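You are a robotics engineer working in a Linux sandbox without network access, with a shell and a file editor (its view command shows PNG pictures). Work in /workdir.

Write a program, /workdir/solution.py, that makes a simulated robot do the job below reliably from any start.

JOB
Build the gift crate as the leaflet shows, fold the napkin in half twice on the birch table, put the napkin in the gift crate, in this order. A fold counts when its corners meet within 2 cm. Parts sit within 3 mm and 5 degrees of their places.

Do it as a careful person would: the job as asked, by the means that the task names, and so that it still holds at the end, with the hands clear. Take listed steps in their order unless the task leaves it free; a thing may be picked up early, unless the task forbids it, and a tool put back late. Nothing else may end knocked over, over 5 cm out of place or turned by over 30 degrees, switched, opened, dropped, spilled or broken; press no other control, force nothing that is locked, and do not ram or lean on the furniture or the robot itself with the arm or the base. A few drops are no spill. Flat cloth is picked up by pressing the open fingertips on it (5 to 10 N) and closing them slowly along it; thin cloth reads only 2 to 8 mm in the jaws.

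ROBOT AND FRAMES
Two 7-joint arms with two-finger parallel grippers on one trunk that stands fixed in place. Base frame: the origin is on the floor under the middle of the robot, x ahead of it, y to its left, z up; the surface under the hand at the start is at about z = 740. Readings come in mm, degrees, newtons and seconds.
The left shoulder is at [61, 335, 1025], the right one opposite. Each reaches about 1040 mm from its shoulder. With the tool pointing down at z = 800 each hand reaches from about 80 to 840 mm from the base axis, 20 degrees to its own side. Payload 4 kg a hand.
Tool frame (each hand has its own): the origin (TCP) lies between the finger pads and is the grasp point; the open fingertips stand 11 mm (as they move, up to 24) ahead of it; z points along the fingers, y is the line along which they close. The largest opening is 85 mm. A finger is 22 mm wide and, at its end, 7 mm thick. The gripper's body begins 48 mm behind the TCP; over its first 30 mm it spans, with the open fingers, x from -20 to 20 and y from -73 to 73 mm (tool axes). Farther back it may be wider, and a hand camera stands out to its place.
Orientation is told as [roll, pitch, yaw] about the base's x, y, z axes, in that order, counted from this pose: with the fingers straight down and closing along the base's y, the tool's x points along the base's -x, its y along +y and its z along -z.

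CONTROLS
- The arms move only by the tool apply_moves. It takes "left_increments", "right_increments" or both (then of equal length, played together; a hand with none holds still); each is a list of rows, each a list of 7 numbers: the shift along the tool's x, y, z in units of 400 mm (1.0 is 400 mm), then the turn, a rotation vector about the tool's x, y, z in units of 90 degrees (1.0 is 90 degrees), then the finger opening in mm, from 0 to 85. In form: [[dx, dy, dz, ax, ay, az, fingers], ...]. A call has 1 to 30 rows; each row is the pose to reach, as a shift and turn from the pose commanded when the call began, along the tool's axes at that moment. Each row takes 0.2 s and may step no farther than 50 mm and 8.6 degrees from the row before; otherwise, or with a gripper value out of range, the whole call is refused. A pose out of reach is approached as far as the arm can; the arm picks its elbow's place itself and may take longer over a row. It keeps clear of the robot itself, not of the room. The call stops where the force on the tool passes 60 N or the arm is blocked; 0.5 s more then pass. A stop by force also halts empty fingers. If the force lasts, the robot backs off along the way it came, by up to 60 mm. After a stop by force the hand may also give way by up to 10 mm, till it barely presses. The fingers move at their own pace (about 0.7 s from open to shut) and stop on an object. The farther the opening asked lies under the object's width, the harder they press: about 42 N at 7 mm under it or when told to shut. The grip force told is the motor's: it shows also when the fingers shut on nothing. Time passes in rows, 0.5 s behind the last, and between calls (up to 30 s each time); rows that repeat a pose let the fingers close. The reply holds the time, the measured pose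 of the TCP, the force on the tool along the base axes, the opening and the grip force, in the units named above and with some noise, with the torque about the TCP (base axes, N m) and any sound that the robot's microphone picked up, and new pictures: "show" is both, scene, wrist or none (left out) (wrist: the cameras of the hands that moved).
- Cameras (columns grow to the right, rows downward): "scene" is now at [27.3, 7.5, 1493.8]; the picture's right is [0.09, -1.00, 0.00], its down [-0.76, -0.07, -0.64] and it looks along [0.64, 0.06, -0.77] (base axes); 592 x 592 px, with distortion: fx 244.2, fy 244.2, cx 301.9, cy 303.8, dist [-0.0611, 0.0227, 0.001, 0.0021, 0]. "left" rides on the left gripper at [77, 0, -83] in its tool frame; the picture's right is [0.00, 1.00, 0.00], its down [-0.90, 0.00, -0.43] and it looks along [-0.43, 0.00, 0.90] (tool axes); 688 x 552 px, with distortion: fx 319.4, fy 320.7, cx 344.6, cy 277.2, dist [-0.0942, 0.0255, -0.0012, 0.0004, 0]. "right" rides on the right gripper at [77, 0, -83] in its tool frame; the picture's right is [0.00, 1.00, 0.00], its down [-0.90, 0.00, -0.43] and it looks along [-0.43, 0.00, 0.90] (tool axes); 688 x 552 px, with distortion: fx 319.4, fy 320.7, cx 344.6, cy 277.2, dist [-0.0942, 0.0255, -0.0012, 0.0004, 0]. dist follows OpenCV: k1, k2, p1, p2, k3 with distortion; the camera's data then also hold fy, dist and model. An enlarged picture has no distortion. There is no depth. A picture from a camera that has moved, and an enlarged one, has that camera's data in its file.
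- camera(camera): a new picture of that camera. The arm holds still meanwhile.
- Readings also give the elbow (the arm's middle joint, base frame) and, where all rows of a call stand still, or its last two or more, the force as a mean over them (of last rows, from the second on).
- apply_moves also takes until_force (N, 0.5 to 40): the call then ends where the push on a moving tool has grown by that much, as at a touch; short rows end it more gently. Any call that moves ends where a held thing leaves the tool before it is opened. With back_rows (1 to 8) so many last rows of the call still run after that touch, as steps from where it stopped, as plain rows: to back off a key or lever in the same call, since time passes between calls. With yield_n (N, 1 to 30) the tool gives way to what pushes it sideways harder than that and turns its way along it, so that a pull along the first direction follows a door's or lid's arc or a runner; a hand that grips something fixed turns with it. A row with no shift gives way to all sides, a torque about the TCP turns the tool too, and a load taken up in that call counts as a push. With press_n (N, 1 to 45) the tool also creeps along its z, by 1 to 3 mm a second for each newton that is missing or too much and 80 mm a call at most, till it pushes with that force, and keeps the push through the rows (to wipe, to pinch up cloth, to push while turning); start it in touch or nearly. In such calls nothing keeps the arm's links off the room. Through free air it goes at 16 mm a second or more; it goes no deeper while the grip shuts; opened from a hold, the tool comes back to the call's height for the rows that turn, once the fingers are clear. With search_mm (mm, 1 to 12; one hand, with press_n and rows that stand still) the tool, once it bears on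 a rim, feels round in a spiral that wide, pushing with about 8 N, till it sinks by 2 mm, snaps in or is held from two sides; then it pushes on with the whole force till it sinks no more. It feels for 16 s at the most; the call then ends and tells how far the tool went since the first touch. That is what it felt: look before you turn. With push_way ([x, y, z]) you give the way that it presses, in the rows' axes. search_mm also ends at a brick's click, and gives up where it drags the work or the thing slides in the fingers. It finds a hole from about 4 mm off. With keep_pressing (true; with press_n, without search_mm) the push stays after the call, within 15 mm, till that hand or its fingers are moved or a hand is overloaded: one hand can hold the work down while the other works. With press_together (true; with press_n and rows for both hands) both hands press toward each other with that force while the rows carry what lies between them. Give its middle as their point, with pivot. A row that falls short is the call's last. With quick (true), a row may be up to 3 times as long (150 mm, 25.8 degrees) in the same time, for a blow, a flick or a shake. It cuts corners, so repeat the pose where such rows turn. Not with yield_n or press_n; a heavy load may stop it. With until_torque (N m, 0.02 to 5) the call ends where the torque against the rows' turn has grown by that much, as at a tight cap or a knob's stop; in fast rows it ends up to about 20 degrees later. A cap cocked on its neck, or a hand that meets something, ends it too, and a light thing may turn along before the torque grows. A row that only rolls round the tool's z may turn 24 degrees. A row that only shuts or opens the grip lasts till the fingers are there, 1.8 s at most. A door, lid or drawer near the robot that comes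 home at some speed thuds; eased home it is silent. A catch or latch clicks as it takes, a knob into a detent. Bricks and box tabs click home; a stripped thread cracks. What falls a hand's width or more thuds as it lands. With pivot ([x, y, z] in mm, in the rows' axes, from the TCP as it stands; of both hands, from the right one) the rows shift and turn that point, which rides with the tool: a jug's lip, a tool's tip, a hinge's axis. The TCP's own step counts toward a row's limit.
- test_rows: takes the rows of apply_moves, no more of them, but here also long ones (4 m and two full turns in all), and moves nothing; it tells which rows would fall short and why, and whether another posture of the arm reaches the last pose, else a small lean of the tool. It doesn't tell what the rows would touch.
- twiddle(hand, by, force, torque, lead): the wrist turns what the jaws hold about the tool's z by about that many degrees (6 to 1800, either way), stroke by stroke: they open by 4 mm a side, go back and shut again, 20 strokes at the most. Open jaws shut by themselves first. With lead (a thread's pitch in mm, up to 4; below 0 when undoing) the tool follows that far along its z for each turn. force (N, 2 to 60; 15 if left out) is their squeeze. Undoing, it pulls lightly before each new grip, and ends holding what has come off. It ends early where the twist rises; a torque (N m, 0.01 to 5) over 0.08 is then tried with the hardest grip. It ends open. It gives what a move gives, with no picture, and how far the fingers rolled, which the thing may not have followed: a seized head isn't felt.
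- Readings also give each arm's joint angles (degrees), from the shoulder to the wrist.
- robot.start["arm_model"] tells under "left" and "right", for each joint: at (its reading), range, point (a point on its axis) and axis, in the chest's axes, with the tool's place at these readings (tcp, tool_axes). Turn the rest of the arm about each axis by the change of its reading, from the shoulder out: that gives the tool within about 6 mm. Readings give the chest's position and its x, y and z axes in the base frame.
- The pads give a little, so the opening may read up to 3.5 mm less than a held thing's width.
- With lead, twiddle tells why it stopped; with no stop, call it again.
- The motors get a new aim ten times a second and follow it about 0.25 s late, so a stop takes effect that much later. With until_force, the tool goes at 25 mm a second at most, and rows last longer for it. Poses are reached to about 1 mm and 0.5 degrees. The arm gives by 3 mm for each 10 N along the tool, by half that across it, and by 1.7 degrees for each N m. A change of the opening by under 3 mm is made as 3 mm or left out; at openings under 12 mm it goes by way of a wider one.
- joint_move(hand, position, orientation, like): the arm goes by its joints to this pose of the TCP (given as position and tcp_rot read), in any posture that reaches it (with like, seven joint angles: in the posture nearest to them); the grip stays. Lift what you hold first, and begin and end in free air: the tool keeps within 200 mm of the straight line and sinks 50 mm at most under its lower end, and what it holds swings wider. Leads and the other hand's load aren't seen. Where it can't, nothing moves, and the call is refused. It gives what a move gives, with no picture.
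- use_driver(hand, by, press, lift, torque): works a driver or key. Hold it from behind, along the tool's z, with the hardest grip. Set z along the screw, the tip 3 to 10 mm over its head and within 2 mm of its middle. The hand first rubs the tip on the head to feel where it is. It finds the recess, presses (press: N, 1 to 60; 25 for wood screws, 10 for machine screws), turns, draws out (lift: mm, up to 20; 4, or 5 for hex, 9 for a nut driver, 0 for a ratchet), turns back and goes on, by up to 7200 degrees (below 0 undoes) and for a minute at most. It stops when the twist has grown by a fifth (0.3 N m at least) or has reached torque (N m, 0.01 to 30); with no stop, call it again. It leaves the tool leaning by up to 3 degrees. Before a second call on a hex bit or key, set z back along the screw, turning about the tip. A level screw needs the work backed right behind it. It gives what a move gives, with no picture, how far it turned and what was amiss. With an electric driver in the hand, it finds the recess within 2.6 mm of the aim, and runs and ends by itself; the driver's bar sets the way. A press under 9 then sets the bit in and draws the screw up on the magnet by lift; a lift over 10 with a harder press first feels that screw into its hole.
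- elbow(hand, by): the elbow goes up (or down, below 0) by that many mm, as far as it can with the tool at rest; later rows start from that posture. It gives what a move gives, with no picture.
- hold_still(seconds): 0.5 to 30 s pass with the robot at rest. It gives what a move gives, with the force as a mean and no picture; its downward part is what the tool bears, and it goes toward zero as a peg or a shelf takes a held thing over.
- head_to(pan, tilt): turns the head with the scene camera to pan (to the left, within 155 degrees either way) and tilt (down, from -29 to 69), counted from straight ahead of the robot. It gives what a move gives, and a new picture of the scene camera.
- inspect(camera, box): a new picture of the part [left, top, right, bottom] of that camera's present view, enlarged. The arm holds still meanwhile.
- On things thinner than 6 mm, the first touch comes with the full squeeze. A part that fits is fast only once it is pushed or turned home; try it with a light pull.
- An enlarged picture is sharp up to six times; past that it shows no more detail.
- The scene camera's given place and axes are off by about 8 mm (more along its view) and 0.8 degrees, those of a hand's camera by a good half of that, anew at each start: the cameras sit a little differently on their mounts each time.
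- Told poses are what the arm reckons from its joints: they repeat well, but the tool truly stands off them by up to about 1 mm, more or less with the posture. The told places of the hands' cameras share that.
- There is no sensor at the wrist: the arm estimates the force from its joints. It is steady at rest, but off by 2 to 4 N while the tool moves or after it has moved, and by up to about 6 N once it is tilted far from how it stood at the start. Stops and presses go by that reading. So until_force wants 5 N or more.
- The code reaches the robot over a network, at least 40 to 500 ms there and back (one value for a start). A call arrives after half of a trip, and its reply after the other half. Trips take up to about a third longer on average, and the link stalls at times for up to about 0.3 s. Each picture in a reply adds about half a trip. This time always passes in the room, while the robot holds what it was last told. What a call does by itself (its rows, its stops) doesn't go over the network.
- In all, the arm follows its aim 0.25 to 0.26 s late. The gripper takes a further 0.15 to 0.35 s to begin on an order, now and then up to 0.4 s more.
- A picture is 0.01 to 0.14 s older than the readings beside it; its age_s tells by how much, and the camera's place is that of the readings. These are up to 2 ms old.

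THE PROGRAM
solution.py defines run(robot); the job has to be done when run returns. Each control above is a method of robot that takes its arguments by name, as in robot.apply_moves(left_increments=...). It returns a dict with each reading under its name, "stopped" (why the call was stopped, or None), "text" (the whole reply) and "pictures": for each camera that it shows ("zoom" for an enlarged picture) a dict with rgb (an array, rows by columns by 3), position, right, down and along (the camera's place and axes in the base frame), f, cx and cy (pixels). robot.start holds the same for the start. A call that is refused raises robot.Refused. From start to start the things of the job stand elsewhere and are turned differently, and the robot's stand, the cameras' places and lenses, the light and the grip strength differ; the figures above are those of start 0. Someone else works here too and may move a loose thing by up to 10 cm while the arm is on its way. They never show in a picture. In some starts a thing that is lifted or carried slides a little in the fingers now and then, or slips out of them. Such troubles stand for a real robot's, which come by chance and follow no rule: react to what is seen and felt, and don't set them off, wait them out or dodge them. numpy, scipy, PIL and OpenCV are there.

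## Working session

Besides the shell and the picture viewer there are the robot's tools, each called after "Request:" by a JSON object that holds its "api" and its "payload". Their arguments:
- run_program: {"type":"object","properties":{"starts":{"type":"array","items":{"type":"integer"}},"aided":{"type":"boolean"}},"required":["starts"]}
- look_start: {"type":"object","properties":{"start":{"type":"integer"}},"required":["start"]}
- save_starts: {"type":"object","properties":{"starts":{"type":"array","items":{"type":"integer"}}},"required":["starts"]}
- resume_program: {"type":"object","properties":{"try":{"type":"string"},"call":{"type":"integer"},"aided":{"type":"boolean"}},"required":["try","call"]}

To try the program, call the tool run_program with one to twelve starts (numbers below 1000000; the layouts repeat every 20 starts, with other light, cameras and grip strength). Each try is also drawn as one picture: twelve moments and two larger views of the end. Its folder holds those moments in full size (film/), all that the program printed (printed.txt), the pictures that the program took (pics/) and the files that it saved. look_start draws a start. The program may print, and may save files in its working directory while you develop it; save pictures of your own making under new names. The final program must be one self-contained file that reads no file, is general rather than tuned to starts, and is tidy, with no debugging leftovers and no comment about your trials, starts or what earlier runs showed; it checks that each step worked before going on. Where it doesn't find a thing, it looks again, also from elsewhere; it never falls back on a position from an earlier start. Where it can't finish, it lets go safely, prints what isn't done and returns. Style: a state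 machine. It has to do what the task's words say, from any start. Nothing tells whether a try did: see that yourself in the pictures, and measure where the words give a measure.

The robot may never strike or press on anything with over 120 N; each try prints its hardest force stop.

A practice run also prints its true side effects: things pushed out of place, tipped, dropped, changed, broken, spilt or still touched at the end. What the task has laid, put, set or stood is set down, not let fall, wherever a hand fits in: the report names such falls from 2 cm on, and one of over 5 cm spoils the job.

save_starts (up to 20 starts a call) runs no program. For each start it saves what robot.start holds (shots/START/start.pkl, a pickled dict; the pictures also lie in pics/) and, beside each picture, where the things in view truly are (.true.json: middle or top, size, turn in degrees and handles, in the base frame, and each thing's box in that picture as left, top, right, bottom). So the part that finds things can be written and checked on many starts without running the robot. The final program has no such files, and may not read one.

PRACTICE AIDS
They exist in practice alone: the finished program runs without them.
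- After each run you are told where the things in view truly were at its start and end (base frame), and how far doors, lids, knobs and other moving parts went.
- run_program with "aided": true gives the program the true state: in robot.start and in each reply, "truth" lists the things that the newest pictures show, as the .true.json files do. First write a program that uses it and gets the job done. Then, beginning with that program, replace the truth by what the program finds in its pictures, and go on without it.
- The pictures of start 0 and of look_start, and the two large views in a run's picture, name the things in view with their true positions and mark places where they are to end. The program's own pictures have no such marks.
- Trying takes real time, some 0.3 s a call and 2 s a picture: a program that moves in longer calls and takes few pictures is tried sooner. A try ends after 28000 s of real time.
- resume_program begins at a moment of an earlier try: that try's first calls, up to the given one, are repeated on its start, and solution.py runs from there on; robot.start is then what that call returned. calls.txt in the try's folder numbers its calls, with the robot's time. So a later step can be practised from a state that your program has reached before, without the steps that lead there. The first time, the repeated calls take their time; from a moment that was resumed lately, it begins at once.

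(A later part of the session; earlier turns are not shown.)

View /workdir/v/a.png

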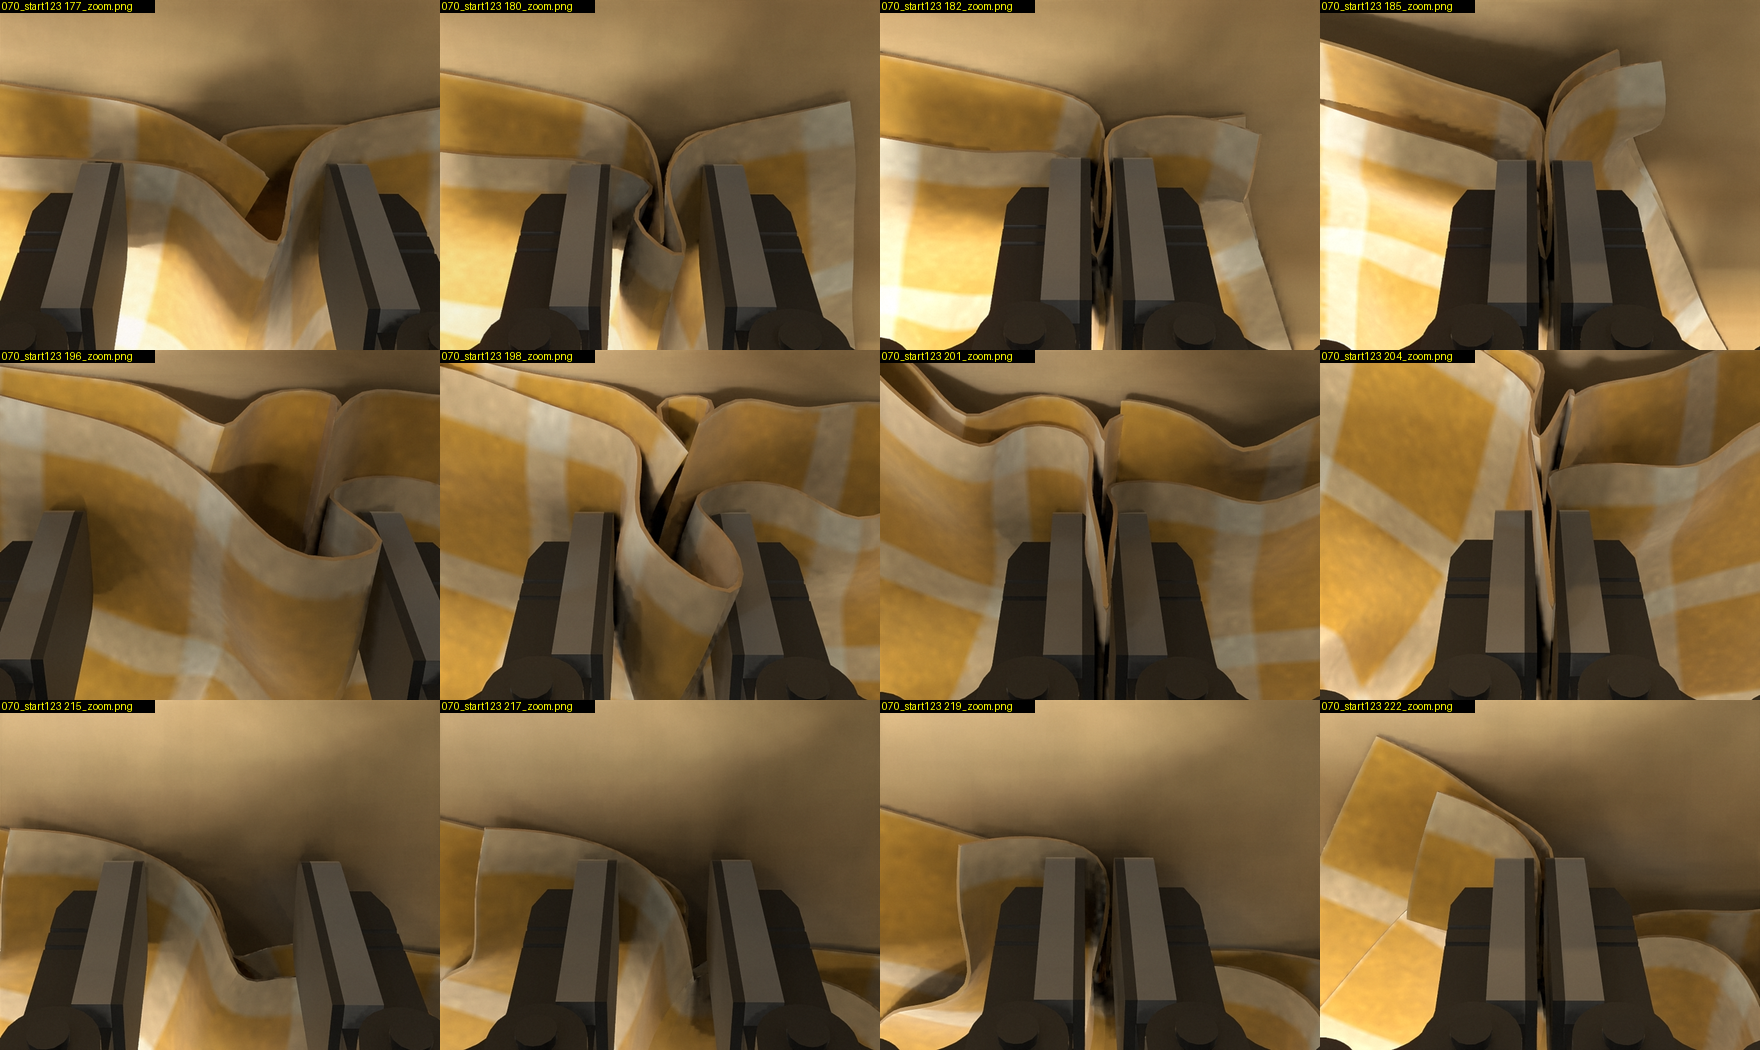

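```bash
cd /workdir; ls; wc -l src/* dev/*; cat dev/mk; cat src/a_core.py
```

```text
dev
keep
pics
runs
shots
solution.py
src
start0
v
   358 src/a_core.py
   218 src/b_slats.py
   219 src/c_crate.py
    90 src/d_cloth.py
   331 src/f_build.py
   431 src/g_fold.py
    96 src/z_run.py
     1 dev/at
    49 dev/base.py
    17 dev/e1.py
     5 dev/e10.py
    18 dev/e11.py
    26 dev/e12.py
    15 dev/e13.py
    15 dev/e14.py
    25 dev/e15.py
    14 dev/e16.py
    17 dev/e17.py
     7 dev/e18.py
    21 dev/e19.py
    23 dev/e2.py
    14 dev/e20.py
    16 dev/e21.py
    40 dev/e22.py
    15 dev/e23.py
    36 dev/e24.py
    74 dev/e25.py
    65 dev/e26.py
   204 dev/e27.py
    72 dev/e28.py
    30 dev/e29.py
    17 dev/e3.py
    47 dev/e30.py
    32 dev/e31.py
   105 dev/e32.py
    45 dev/e33.py
    10 dev/e4.py
    25 dev/e5.py
    15 dev/e6.py
     8 dev/e7.py
    15 dev/e8.py
    10 dev/e9.py
     1 dev/held.pkl
     1 dev/lg
   201 dev/lib26.py
    69 dev/lib28.py
    57 dev/lib30.py
    28 dev/lib31.py
    13 dev/m.py
     1 dev/mark
    15 dev/mk
     5 dev/mkv.sh
     1 dev/mounts.pkl
   118 dev/nap.py
     3 dev/odd.sh
    55 dev/off.py
    12 dev/ortho.py
    16 dev/ov.py
    28 dev/plan_all.py
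     1 dev/rl
     2 dev/see
     2 dev/sh
     6 dev/t1.py
    21 dev/t10.py
     9 dev/t2.py
    28 dev/t3.py
    15 dev/t4.py
     8 dev/t5.py
     7 dev/t6.py
    10 dev/t7.py
    12 dev/t8.py
    10 dev/t9.py
    52 dev/util.py
  3698 total
# usage: mk eN [run to restore from]
cd /workdir; cat src/*.py dev/util.py dev/$1.py > solution.py
if [ -n "$2" ]; then python3 - $2 >> solution.py <<'F'
import sys
exec(open('dev/off.py').read())
out={}
for r in sys.argv[1].split(','):
    s=run_start(r); c=tcrate(s); k=tstand(s); L=open(f'runs/{r}/log.txt').read()
    e=re.search(r'edges (.*)',L); t=re.search(r'tray \[(.*?)\] (\S+)',L)
    out[r]=dict(mountR=run_mount(r).tolist(),castR=[float(x) for x in re.findall(r'\[([^\]]*)\]',[l for l in L.split('\n') if l.startswith('mount [')][0])[-1].split()] if '\nmount [' in '\n'+L else [0.05,-0.1],crate=(c.middle.tolist(),c.yaw),stand=(k.corner.tolist(),yaw_of(k.axes[:,0])),mount=logvec(r,'mount L').tolist() if 'mount L' in L else None,cast=logvec(r,'cast').tolist() if e else None,
      edges=[float(x) for x in e.group(1).split()] if e else None,tray=([float(x) for x in t.group(1).split()],float(t.group(2))) if t else None)
print('SAVED=',list(out.values()))
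F
fi
python3 -c "import solution"
"""Builds the gift crate, folds the napkin twice on the table and lays it in the crate.

Lengths are in mm and angles in degrees, in the base frame unless said otherwise.
"""
import collections
import itertools

import cv2
import numpy as np
from scipy import ndimage, optimize, stats
from scipy.spatial.transform import Rotation

UP = np.array([0.0, 0.0, 1.0])
TOOL_DOWN = np.diag([-1.0, 1.0, -1.0])
USUAL_CAST = np.array([0.05, -0.1])     # the tints of white, until a camera's own are measured


class Trouble(Exception):
    """The job cannot be carried on."""


class Interrupted(Exception):
    """A move through free air was stopped: the hand met something or lost what it held."""


# ---------------------------------------------------------------- geometry

def unit(v):
    v = np.asarray(v, float)
    return v / np.linalg.norm(v, axis=-1, keepdims=True)


def dist(a, b):
    return float(np.linalg.norm(np.asarray(a, float) - np.asarray(b, float)))


def heading(yaw):
    return np.array([np.cos(np.radians(yaw)), np.sin(np.radians(yaw)), 0.0])


def yaw_of(v):
    return float(np.degrees(np.arctan2(v[1], v[0])))


def nearest_turn(angle, to, period=360.0):
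    """The angle, give or take whole periods, that lies nearest to another."""
    return to + (angle - to + period / 2) % period - period / 2


def at_height(p, z):
    return np.array([p[0], p[1], z], float)


def turn(axis, angle):
    return Rotation.from_rotvec(unit(axis) * angle, degrees=True).as_matrix()


def tool_axes(yaw, lean=0.0):
    """Fingers down and turned by yaw; a lean above 0 tips the hand toward its camera's side."""
    return turn(UP, yaw) @ turn([0, 1, 0], -lean) @ TOOL_DOWN


def fingertip_reach(opening):
    """How far the fingertips stand ahead of the TCP."""
    return float(np.interp(opening, [0, 14, 26, 40, 60, 85], [24.0, 24.4, 23.9, 22.4, 18.8, 11.0]))


# ---------------------------------------------------------------- pictures

class View:
    """A picture with its camera, set right by the mount's error (shift, rotation vector) and the colour cast."""

    def __init__(self, picture, mount=np.zeros(6), cast=USUAL_CAST):
        self.picture, self.cast = picture, cast
        self.rgb = np.asarray(picture["rgb"])
        self.height, self.width = self.rgb.shape[:2]
        self.set_mount(mount)
        self.focal = np.array([picture["f"], picture.get("fy", picture["f"])], float)
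        self.centre = np.array([picture["cx"], picture["cy"]], float) - 0.5
        self.distortion = np.array(picture.get("dist", np.zeros(5)), float)
        self.smooth = cv2.GaussianBlur(self.rgb.astype(np.float32), (0, 0), 0.8)

    def set_mount(self, mount):
        told = np.column_stack([self.picture[k] for k in ("right", "down", "along")])
        self.position = np.asarray(self.picture["position"], float) + told @ mount[:3]
        self.axes = told @ Rotation.from_rotvec(mount[3:], degrees=True).as_matrix()

    def _distort(self, x, y):
        k1, k2, p1, p2, k3 = self.distortion
        r2 = x * x + y * y
        gain = 1 + r2 * (k1 + r2 * (k2 + r2 * k3))
        return (x * gain + 2 * p1 * x * y + p2 * (r2 + 2 * x * x),
                y * gain + p1 * (r2 + 2 * y * y) + 2 * p2 * x * y)

    def project(self, points):
        local = (np.asarray(points, float) - self.position) @ self.axes
        depth = np.maximum(local[..., 2], 1.0)
        x, y = self._distort(np.clip(local[..., 0] / depth, -9, 9), np.clip(local[..., 1] / depth, -9, 9))
        return np.stack([x, y], -1) * self.focal + self.centre

    def ray(self, pixels):
        seen = (np.asarray(pixels, float) - self.centre) / self.focal
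        ideal = seen.copy()
        for _ in range(12):
            ideal += seen - np.stack(self._distort(ideal[..., 0], ideal[..., 1]), -1)
        return unit(np.concatenate([ideal, np.ones_like(ideal[..., :1])], -1) @ self.axes.T)

    def on_level(self, pixels, z):
        rays = self.ray(pixels)
        return self.position + rays * ((z - self.position[2]) / rays[..., 2:])

    def shows(self, points, margin=2):
        px = self.project(points)
        return ((px[..., 0] >= margin) & (px[..., 0] < self.width - margin)
                & (px[..., 1] >= margin) & (px[..., 1] < self.height - margin))

    def mm_per_pixel(self, point):
        return dist(point, self.position) / self.focal[0]

    def colours(self, points):
        return sample(self.smooth, self.project(points))

    def tints(self, points):
        """Red and blue against green, as log ratios: shade hardly changes them."""
        colours = self.colours(points)
        red, green, blue = np.moveaxis(np.log(colours + 8.0), -1, 0)
        cut_off = 0.12 * ramp(colours[..., 0], 235, 252) * ramp(red - green, 0.1, 0.25)
        return red - green + cut_off - self.cast[0], blue - green - self.cast[1]

    def outline_fit(self, points, tangents, shifts, faint):
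        """How well (up to 1) a model outline lies on the picture's edges, for each shift in pixels.

        faint is the relative step in colour per pixel that counts as half an edge.
        """
        pixels = self.project(points)
        along = unit(self.project(points + 0.1 * tangents) - pixels)
        at = pixels + shifts[..., None, :]
        level = np.linalg.norm(sample(self.smooth, at), axis=-1) + 20
        edge, clutter = (np.linalg.norm(sample(self.smooth, at + d / 2) - sample(self.smooth, at - d / 2), axis=-1)
                         for d in (along[:, ::-1] * [1, -1], along))
        return ((edge - clutter) / (edge + clutter + faint * level)).mean(-1)


def square_of_shifts(span, step):
    steps = np.arange(-span, span + step / 2, step)
    return np.stack(np.meshgrid(steps, steps, indexing="ij"), -1)


def sample(image, pixels):
    shape = pixels.shape[:-1]
    flat = pixels.astype(np.float32).reshape(-1, 2)
    flat = np.pad(flat, ((0, -len(flat) % 1024), (0, 0))).reshape(-1, 1024, 2)
    found = cv2.remap(image, flat, None, cv2.INTER_LINEAR, borderMode=cv2.BORDER_REPLICATE)
    return found.reshape(-1, *image.shape[2:])[:int(np.prod(shape))].reshape(*shape, *image.shape[2:])


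def ramp(values, zero, one):
    return np.clip((values - zero) / (one - zero), 0, 1)


class Grid:
    """A level raster in space: rows run along x, columns along y."""

    def __init__(self, low, high, z, step):
        self.low, self.z, self.step = np.array(low[:2], float), z, step
        x, y = np.meshgrid(np.arange(low[0], high[0], step), np.arange(low[1], high[1], step), indexing="ij")
        self.points = np.stack([x, y, np.full_like(x, z, dtype=float)], -1)
        self.shape = x.shape

    def point(self, cells):
        xy = self.low + np.asarray(cells, float) * self.step
        return np.concatenate([xy, np.full_like(xy[..., :1], self.z)], -1)

    def cell(self, points):
        return (np.asarray(points, float)[..., :2] - self.low) / self.step

    def read(self, image, points):
        return ndimage.map_coordinates(image, np.moveaxis(self.cell(points), -1, 0), order=1)


def peak(scores):
    """Place of the highest score in a 2D array, between its cells."""
    best = np.array(np.unravel_index(np.argmax(scores), scores.shape))
    place = best.astype(float)
    for axis, step in enumerate(np.eye(2, dtype=int)):
        if 0 < best[axis] < scores.shape[axis] - 1:
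            a, b, c = (scores[tuple(best + k * step)] for k in (-1, 0, 1))
            place[axis] += 0.5 * (a - c) / min(a - 2 * b + c, -1e-9)
    return place


# ---------------------------------------------------------------- arms

class Hand:
    """One arm with its gripper and camera. A pose is a pair: the TCP's position and the tool's axes."""

    def __init__(self, robot, side):
        self.robot, self.side = robot, side
        self.sign = 1 if side == "left" else -1
        self.shoulder = np.array(robot.start["arm_model"][side]["point"][1]) + robot.start["chest position"]
        self.mount, self.cast = np.zeros(6), USUAL_CAST
        self.note(robot.start)
        self.opening = min(self.width, 85.0)

    def note(self, reply):
        self.position = np.array(reply[self.side + "_position"], float)
        self.axes = Rotation.from_euler("xyz", reply[self.side + "_tcp_rot"], degrees=True).as_matrix() @ TOOL_DOWN
        self.width = reply[self.side + "_grip_width"]
        self.joints = reply[self.side + "_joint angles"]
        self.stopped = reply["stopped"]
        self.reply = reply

    @property
    def pose(self):
        return self.position, self.axes

    @property
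    def tip(self):
        return self.position + self.axes[:, 2] * fingertip_reach(self.opening)

    def wrist_yaw(self, axes):
        """Yaw, counted within the range that this arm's wrist turns through."""
        return nearest_turn(yaw_of(axes[:, 1]) - 90, 140 * self.sign)

    def reaches(self, position, axes):
        wrist = position - 309.5 * axes[:, 2]
        bend = self.sign * (self.wrist_yaw(axes) - yaw_of(wrist - self.shoulder))
        return 256 < dist(wrist, self.shoulder) < 720 and 5 < bend < 325

    def within_reach(self, point, axes, ahead=24.0):
        """The pose with this point so far ahead of the TCP, leaning and turned as far as the arm needs it."""
        bend = self.sign * (self.wrist_yaw(axes) - yaw_of(point - self.shoulder))
        axes = turn(UP, self.sign * (np.clip(bend, 8, 322) - bend)) @ axes
        hinge = np.cross(UP, self.shoulder - point)
        for lean in sorted(np.arange(-55, 56), key=abs):
            leaning = turn(hinge, lean) @ axes
            if 265 < dist(point - (309.5 + ahead) * leaning[:, 2], self.shoulder) < 712:
                return point - ahead * leaning[:, 2], leaning
        raise Trouble("the napkin is out of reach")

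    def over_shoulder_zone(self, position, axes):
        """The pose, raised if the arm cannot fold so far."""
        wrist = position - 309.5 * axes[:, 2] - self.shoulder
        if np.linalg.norm(wrist) < 255:
            position = position + UP * (np.sqrt(255 ** 2 - wrist[0] ** 2 - wrist[1] ** 2) - wrist[2])
        return position, axes

    def way(self, start, end):
        """The straight way between two poses, as a function of its share, and the angle turned on it."""
        spin = self.wrist_yaw(end[1]) - self.wrist_yaw(start[1])
        rest = Rotation.from_matrix(start[1].T @ turn(UP, -spin) @ end[1]).as_rotvec(degrees=True)

        def pose_at(share):
            return (start[0] + (end[0] - start[0]) * share,
                    turn(UP, spin * share) @ start[1] @ Rotation.from_rotvec(rest * share, degrees=True).as_matrix())

        return pose_at, abs(spin) + np.linalg.norm(rest)

    def path(self, stops, step=40.0, swing=8.0):
        """Poses along straight ways from here through the stops; the wrist turns as its range allows."""
        poses = [self.pose]
        for stop in stops:
            pose_at, angle = self.way(poses[-1], stop)
            count = int(np.ceil(max(dist(stop[0], poses[-1][0]) / step, angle / swing) - 1e-3))
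            poses += [pose_at(share) for share in np.linspace(0, 1, count + 1)[1:]]
        return poses[1:] or poses

    def row(self, pose):
        shift = self.axes.T @ (pose[0] - self.position) / 400
        spin = Rotation.from_matrix(self.axes.T @ pose[1]).as_rotvec(degrees=True) / 90
        return [float(v) for v in (*shift, *spin, self.opening)]

    def command(self, poses, **options):
        self.note(self.robot.apply_moves(**{self.side + "_increments": [self.row(pose) for pose in poses]}, **options))

    def go(self, *stops, opening=None, step=40.0):
        """Through free air by way of the stops."""
        if opening is not None:
            self.opening = opening
        poses = [self.over_shoulder_zone(*pose) for pose in self.path(stops, step)]
        while poses:
            chunk, poses = poses[:14], poses[14:]
            self.command(self.path(chunk, 49.0, 8.5)[:30])
            if self.stopped:
                raise Interrupted(self.stopped)
            if dist(self.position, chunk[-1][0]) > 12 or dist(self.axes, chunk[-1][1]) > 0.15:
                raise Interrupted("the arm fell short")

    def feel(self, position, axes, force=6.0, step=2.5):
        """Slowly toward a pose, until the hand meets something. Tells whether it did."""
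        self.command(self.path([(position, axes)], max(step, dist(position, self.position) / 30)), until_force=force)
        return bool(self.stopped)

    def settle(self, position, axes):
        """Small corrections until the pose is met closely."""
        for _ in range(4):
            off = np.degrees(Rotation.from_matrix(self.axes.T @ axes).magnitude())
            if dist(self.position[:2], position[:2]) + 1.8 * off < 0.7 and abs(self.position[2] - position[2]) < 1.5:
                break
            self.go((position, axes))

    def rise(self, z, step=40.0):
        if self.position[2] < z - 3:
            self.go((at_height(self.position, z), self.axes), step=step)

    def grip(self, opening):
        self.opening = opening
        self.command([self.pose] * 3)

    def take_posture(self, position, yaw):
        """Goes to a pose with the elbow up and out, and the wrist's range centred as planned."""
        bearing = yaw_of(position - self.shoulder) * self.sign
        like = [-bearing - 20, 25, -30, 95, 15, 62, float(np.clip(165 + bearing - self.sign * yaw, -170, 170))]
        self.note(self.robot.joint_move(hand=self.side, position=[float(v) for v in position],
                                        orientation=[0.0, 0.0, float(nearest_turn(yaw, 0))], like=like))

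    def look(self):
        return View(self.robot.camera(camera=self.side)["pictures"][self.side], self.mount, self.cast)

    def look_closer(self, view, points, margin):
        """An enlarged picture round the points, with a margin in pixels."""
        pixels, size = view.project(points), np.array([view.width, view.height], float)
        low, high = pixels.min(0) - margin, pixels.max(0) + margin
        half = size / 2 * np.clip(((high - low) / size).max(), 1 / 6, 1)
        middle = np.clip((low + high) / 2, half, size - half)
        box = [int(round(v)) for v in (*(middle - half), *(middle + half))]
        return View(self.robot.inspect(camera=self.side, box=box)["pictures"]["zoom"], self.mount, self.cast)


def command_all(poses, **options):
    """Plays the poses of one or both hands, given by hand, in one call."""
    robot = next(iter(poses)).robot
    reply = robot.apply_moves(**{hand.side + "_increments": [hand.row(pose) for pose in own]
                                 for hand, own in poses.items()}, **options)
    for hand in poses:
        hand.note(reply)
    return reply["stopped"]


def go_together(hands, stops, step):
    """Moves the hands in step; each stop holds a pose for each of them."""
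    stops = list(stops)
    while stops:
        poses, last = {hand: [] for hand in hands}, [hand.pose for hand in hands]
        while stops:
            ways = [hand.way(start, end) for hand, start, end in zip(hands, last, stops[0])]
            count = int(np.ceil(max(max(dist(start[0], end[0]) / step, angle / 7, 0.1)
                                    for start, end, (_, angle) in zip(last, stops[0], ways))))
            shares = np.linspace(0, 1, count + 1)[1:31 - len(poses[hands[0]])]
            for hand, (pose_at, _) in zip(hands, ways):
                poses[hand] += [pose_at(share) for share in shares]
            if len(shares) < count:
                break
            last = stops.pop(0)
        if command_all(poses):
            raise Interrupted(hands[0].stopped)
        if any(dist(hand.position, poses[hand][-1][0]) > 12 for hand in hands):
            raise Interrupted("an arm fell short")
```

```bash
cd /workdir; cat dev/util.py dev/lib30.py dev/lib31.py dev/e31.py dev/e33.py
```

```text
def thing(r,name):
    for t in r.get('truth',[]):
        if t['name']==name and 'centre' in t: return t
def nap(r):
    t=thing(r,'napkin')
    return None if t is None else (np.array(t['own_corners']).astype(int).tolist(),t['top_z'],t['lies_open'])
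def dbg(*a):
    with open('log.txt','a') as f: print(*a,file=f)
def st(h): return f"t={h.reply['time_s']} {h.side} p={h.position} rot={h.reply[h.side+'_tcp_rot']} F={h.reply[h.side+'_ft_force']} w={h.width} q={np.round(h.joints).astype(int).tolist()} stop={h.stopped and h.stopped[:90]}"
np.set_printoptions(precision=2,suppress=True,linewidth=200)
def tc(robot):
    if 'truth' not in robot.start: return ''
    t=thing(robot.camera(camera='scene'),'napkin')
    if t is None: return 'unseen'
    C=np.array(t['own_corners']); return f"T{C.astype(int).tolist()} d03={dist(C[0],C[3]):.0f} d12={dist(C[1],C[2]):.0f} all={max(dist(a,b) for a in C for b in C):.0f}"
def drive(work,state):
    try:
        while state:
            work.visits[state.__name__] += 1
            if work.visits[state.__name__] > 8: raise Trouble(f"{state.__name__} keeps failing")
            try:
                dbg('-', state.__name__); state = state()
            except Interrupted as why:
                dbg('INTERRUPTED', why); state = state.__self__.recover
    except Trouble as trouble:
        dbg('TROUBLE',trouble)
def restore(robot,built=0):
    w=Work(robot); w.built=built
    c=thing(robot.camera(camera='scene'),'gift crate')
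    S=min(SAVED,key=lambda s:dist(s['crate'][0][:2],c['centre'][:2])) if c else SAVED[0]
    w.crate=Crate(*S['crate']); w.stand=Stand(*S['stand']); f=Folder(w)
    if S['mount']:
        w.left.mount=np.array(S['mount']); w.left.cast=np.array(S['cast']); f.near_edge,f.left_edge,f.lane=S['edges']; f.tray=Tray(*S['tray'])
        w.right.mount=np.array(S['mountR']); w.right.cast=np.array(S['castR']); dbg('mount',w.right.mount,w.right.cast)
        dbg('mount L',w.left.mount); dbg('cast',w.left.cast); dbg('edges',*S['edges']); dbg('tray',f.tray.middle,f.tray.yaw)
    return w,f
def spy(robot,P,half=90):
    v=View(robot.camera(camera='scene')['pictures']['scene'])
    u,w=v.project(np.array(P,float)); u=np.clip(u,half,592-half); w=np.clip(w,half,592-half)
    robot.inspect(camera='scene',box=[int(u-half),int(w-half),int(u+half),int(w+half)])
def shake(carry,v,n=2,hold=2):
    rows=[]
    for k in range(n):
        for sg in (1,-1): rows+=[carry.poses(carry.stop+np.r_[np.array(v)*sg,0,0,0])]*hold
    rows+=[carry.poses(carry.stop)]*4
    s=command_all(dict(zip(carry.hands,zip(*rows))),quick=True); dbg('shake',v,hold,s,[h.width for h in carry.hands],tc(carry.hands[0].robot))
def corners(robot): return np.array(thing(robot.camera(camera='scene'),'napkin')['own_corners'],float)
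def unpinch(f,hands,opening,press=5):
    rows=[[0.0]*6+[float(x)] for x in (0,0,*np.arange(12,opening+1,3),opening,opening)]
    r=f.work.robot.apply_moves(**{h.side+'_increments':rows for h in hands},**({'press_n':press} if press else {}))
    for h in hands: h.note(r); h.opening=opening
def mark(robot,name): dbg('MARK',name,robot.hold_still(seconds=0.5)['time_s'])
def press_drag(f,ways,press=5,step=12):
    """ways: hand -> list of table points, the first is where it comes down"""
    H=list(ways); z=f.work.table_z; P={}
    for h,W in ways.items():
        ax=tool_axes(90*h.sign); P[h]=[h.within_reach(at_height(p,z),ax) for p in W]
        f.travel(h,h.within_reach(at_height(W[0],z+70),ax),0)
    go_together(H,[[raised(P[h][0],22) for h in H]],20)
    for h in H: h.feel(*raised(P[h][0],-8),5)
    rows={h:[] for h in H}
    for k in range(1,len(P[H[0]])):
        n=int(max(max(dist(P[h][k][0],P[h][k-1][0])/step,h.way(P[h][k-1],P[h][k])[1]/5) for h in H))+1
        for h in H:
            at=h.way(P[h][k-1],P[h][k])[0]; rows[h]+=[at(s) for s in np.linspace(0,1,n+1)[1:]]
    while rows[H[0]]:
        dz={h:h.tip[2]-z for h in H}
        s=command_all({h:[raised(p,dz[h]) for p in rows[h][:25]] for h in H},press_n=press); rows={h:r[25:] for h,r in rows.items()}
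        if s: dbg('drag stop',s)
    dbg('dragged',[h.tip.round() for h in H],tc(f.work.robot))
    go_together(H,[[h.within_reach(h.tip+UP*70,h.axes) for h in H]],15)
def snatch(f):
    left=f.left; robot=f.work.robot
    ahead, aside = heading(f.tray.yaw), heading(f.tray.yaw + 90)
    crest = f.tray.middle - ahead * 69 + aside * 83
    axes = tool_axes(f.tray.yaw + 180)
    pose = (at_height(crest, f.work.table_z + 20) - axes[:, 2] * 24, axes)
    f.travel(left, raised(pose, 70), 56); left.go(pose, step=12); left.opening = 0.0
    left.note(robot.apply_moves(left_increments=[[0.0] * 6 + [float(w)] for w in (48, 40, 32, 24, 16, 0, 0, 0)]))
    c1=f.tray.middle-ahead*80-aside*92; dbg('snatch',left.width,left.tip.round(),tc(robot))
    x=f.near_edge+35; y=f.lane+135
    f.pull(f.over_table(*crest[:2],45),f.over_table(*(crest-ahead*70)[:2],35),f.over_table(x,y,25),f.over_table(x,y,5))
    f.let_go(left,opening=40); dbg('pulled',x,y,tc(robot))
def setup(robot):
    work=Work(robot); L,R=work.left,work.right; work.built=0
    L.rise(1060); L.go((np.array([400, 420, 1080.0]), tool_axes(40)))
    R.rise(1060); R.take_posture(np.array([450, -380, 1060.0]), -90)
    Builder(work,None).get_to_know(); f=Folder(work); f.get_to_know()
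    view=f.look_at(at_height(f.bundle,756),180,200)
    f.tray,fit=find_tray(view,at_height(f.cloth_in(view,22).middle,756),25); dbg('tray',f.tray.middle,f.tray.yaw,fit)
    return work,f
def target(f):
    p3=f.in_lane(318,0)+[0,142,0]; p2=p3-[0,284,0]
    while min(f.tray.gap_to(p3),f.tray.gap_to(p2))<24: p3[0]-=1; p2[0]-=1
    x=max(f.near_edge+22,p3[0]-284); dbg('far',p3[0]-f.near_edge)
    return np.array([[x,p3[1],740],[x,p2[1],740],p2,p3])
def stretch(f,S,i,j):
    C=corners(f.work.robot); m=C.mean(0); ways={}
    for h,k in zip(f.hands,(i,j)):
        ways[h]=[C[k]+unit(at_height(m-C[k],0))*25,S[k]]
    press_drag(f,ways)
    f.survey(f.in_lane(180,0),330)
def sides(robot):
    C=corners(robot); return np.array([dist(C[k],C[k-1]) for k in range(4)])
def flatten(f):
    f.survey(f.in_lane(180,0)+[0,30,0],330); S=target(f)
    for k in range(4):
        stretch(f,S,*((0,1),(3,2))[k%2]); s=sides(f.work.robot); dbg('sides',s.round())
        if s.min()>311: return True
def grasps(f,points,opening=41.0):
    _,yaw,span=Carry.between(*points)
    turns,leans=((0,-180),(0,0)) if span>190 else ((180,-180),(17,-8))
    return {h:f.on_table(h,p,yaw+t,l,opening) for h,p,t,l in zip(f.hands,points,turns,leans)}
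def take(f,points,opening=41.0):
    P=grasps(f,points,opening); f.hover(P,opening); f.pinch(P); f.carry=Carry(*f.hands); return f.carry
def wipe(f,y,end):
    c=f.carry
    def stop(x,h): return (f.over_table(f.near_edge+x,y,h),90)
    c.go(stop(-15,185),step=18); dbg('hang',tc(f.work.robot))
    c.go(stop(-15,60),stop(25,25),step=12); c.go(stop(120,14),stop(end,6),step=12)
    dbg('laid',tc(f.work.robot))
    f.let_go(*f.hands,opening=36)
def fold1(f):
    robot=f.work.robot; C=corners(robot); a,b=(C[0]+C[3])/2,(C[1]+C[2])/2; u=unit(a-b)
    c=take(f,[a-u*INSET,b+u*INSET],OP1); span=c.span
    c.go((c.middle+UP*185,),step=12); dbg('up',tc(robot))
    wipe(f,max(230,f.work.crate.pegs()[:,1].max()+205),262); dbg('FOLDED 1',tc(robot))
    f.survey(f.in_lane(195,0)-[0,50,0],280); mark(robot,'half')
def half(f):
    C=corners(f.work.robot); a,b=(C[0]+C[3])/2,(C[1]+C[2])/2; return a,b
def fold2(f):
    robot=f.work.robot; a,b=half(f); m=(a+b)/2; n=np.cross(unit(a-b),UP)
    c=take(f,[m+n*(150-CIN),m+n*INSET],OP2)
    c.go((c.middle+UP*70,),(c.middle+UP*185,45),step=12); dbg('up',tc(robot))
    wipe(f,250,215); dbg('FOLDED 2',tc(robot))
    f.survey(f.over_table(f.near_edge+150,250,0),200); mark(robot,'quarter')
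INSET=17; OP1=33; OP2=38; CIN=21
def grasps(f,points,opening=41.0):
    _,yaw,span=Carry.between(*points)
    turns,leans=((0,-180),(0,0)) if span>190 else ((180,-180),(17,-8))
    return {h:f.on_table(h,p,yaw+t,l,opening) for h,p,t,l in zip(f.hands,points,turns,leans)}
def take(f,points,opening=41.0):
    P=grasps(f,points,opening); f.hover(P,opening); f.pinch(P); f.carry=Carry(*f.hands); return f.carry
def wipe(f,y,end):
    c=f.carry
    def stop(x,h): return (f.over_table(f.near_edge+x,y,h),90)
    c.go(stop(-15,185),step=18); dbg('hang',tc(f.work.robot))
    c.go(stop(-15,60),stop(25,25),step=12); c.go(stop(120,14),stop(end,6),step=12)
    dbg('laid',tc(f.work.robot))
    f.let_go(*f.hands,opening=36)
def fold1(f):
    robot=f.work.robot; C=corners(robot); a,b=(C[0]+C[3])/2,(C[1]+C[2])/2; u=unit(a-b)
    c=take(f,[a-u*INSET,b+u*INSET],OP1); span=c.span
    c.go((c.middle+UP*185,),step=12); dbg('up',tc(robot))
    wipe(f,max(230,f.work.crate.pegs()[:,1].max()+205),262); dbg('FOLDED 1',tc(robot))
    f.survey(f.in_lane(195,0)-[0,50,0],280); mark(robot,'half')
def half(f):
    C=corners(f.work.robot); a,b=(C[0]+C[3])/2,(C[1]+C[2])/2; return a,b
def fold2(f):
    robot=f.work.robot; a,b=half(f); m=(a+b)/2; n=np.cross(unit(a-b),UP)
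    c=take(f,[m+n*(150-CIN),m+n*INSET],OP2)
    c.go((c.middle+UP*70,),(c.middle+UP*185,45),step=12); dbg('up',tc(robot))
    wipe(f,250,215); dbg('FOLDED 2',tc(robot))
    f.survey(f.over_table(f.near_edge+150,250,0),200); mark(robot,'quarter')
INSET=17; OP1=33; OP2=78; CIN=21
def run(robot):
    w,f=restore(robot)
    try: fold2(f)
    except Interrupted as e: dbg("int",e); [dbg("int",st(h)) for h in f.hands]
def grasps(f,points,opening=41.0):
    _,yaw,span=Carry.between(*points)
    turns,leans=((0,-180),(0,0)) if span>190 else ((180,-180),(17,-8))
    return {h:f.on_table(h,p,yaw+t,l,opening) for h,p,t,l in zip(f.hands,points,turns,leans)}
def take(f,points,opening=41.0):
    P=grasps(f,points,opening); f.hover(P,opening); f.pinch(P); f.carry=Carry(*f.hands); return f.carry
def wipe(f,y,end):
    c=f.carry
    def stop(x,h): return (f.over_table(f.near_edge+x,y,h),90)
    c.go(stop(-15,185),step=18); dbg('hang',tc(f.work.robot))
    c.go(stop(-15,60),stop(25,25),step=12); c.go(stop(120,14),stop(end,6),step=12)
    dbg('laid',tc(f.work.robot))
    f.let_go(*f.hands,opening=36)
def fold1(f):
    robot=f.work.robot; C=corners(robot); a,b=(C[0]+C[3])/2,(C[1]+C[2])/2; u=unit(a-b)
    c=take(f,[a-u*INSET,b+u*INSET],OP1); span=c.span
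    c.go((c.middle+UP*185,),step=12); dbg('up',tc(robot))
    wipe(f,max(230,f.work.crate.pegs()[:,1].max()+205),262); dbg('FOLDED 1',tc(robot))
    f.survey(f.in_lane(195,0)-[0,50,0],280); mark(robot,'half')
def half(f):
    C=corners(f.work.robot); a,b=(C[0]+C[3])/2,(C[1]+C[2])/2; return a,b
def fold2(f):
    robot=f.work.robot; a,b=half(f); m=(a+b)/2; n=np.cross(unit(a-b),UP)
    c=take(f,[m+n*(150-CIN),m+n*INSET],OP2)
    c.go((c.middle+UP*70,),(c.middle+UP*185,45),step=12); dbg('up',tc(robot))
    wipe(f,250,215); dbg('FOLDED 2',tc(robot))
    f.survey(f.over_table(f.near_edge+150,250,0),200); mark(robot,'quarter')
INSET=17; OP1=33; OP2=38; CIN=21
def zoom(h):
    robot=h.robot; pic=h.v; p=h.tip-h.axes[:,2]*10+h.axes[:,0]*14
    h.look_closer(View(dict(pic.picture,position=h.position+h.axes@[77,0,-83]),h.mount),np.array([p]),75)
def close(h,op,to,press,step=3):
    rows=[[0.0]*6+[float(x)] for x in (*np.arange(op,max(to,11),-step),*([to]*(3 if to==0 else 1)))][:30]
    h.note(h.robot.apply_moves(**{h.side+'_increments':rows},press_n=press)); h.opening=float(to)
def run(robot):
    w,f=restore(robot); R=f.right; f.travel(f.left,(np.array([400,520,1000.]),tool_axes(90)))
    a,b=half(f); u=unit(a-b); n=np.cross(u,UP)
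    for off,op,press in ((107,62,7),(0,78,7),(-107,45,12)):
        C=corners(robot); p=(a+b)/2+u*off+n*17
        if off==0: p=b+u*160+n*17
        if off<0: p=(C[1]+C[2])/2+u*53+n*17
        pose=f.on_table(R,p,0,0,op); f.travel(R,raised(pose,20),op); R.feel(*raised(pose,-8),5); R.v=R.look()
        close(R,op,op*0.6,press); zoom(R); close(R,op*0.6,16,press); zoom(R); close(R,16,0,press); zoom(R); dbg('pinch',op,R.width,tc(robot))
        R.go(raised(R.pose,25),step=8); zoom(R); dbg('up',R.width,tc(robot)); R.go(raised(R.pose,-22),step=8)
        R.feel(*raised(R.pose,-10),5); unpinch(f,[R],op); R.go(raised(R.pose,50))
```

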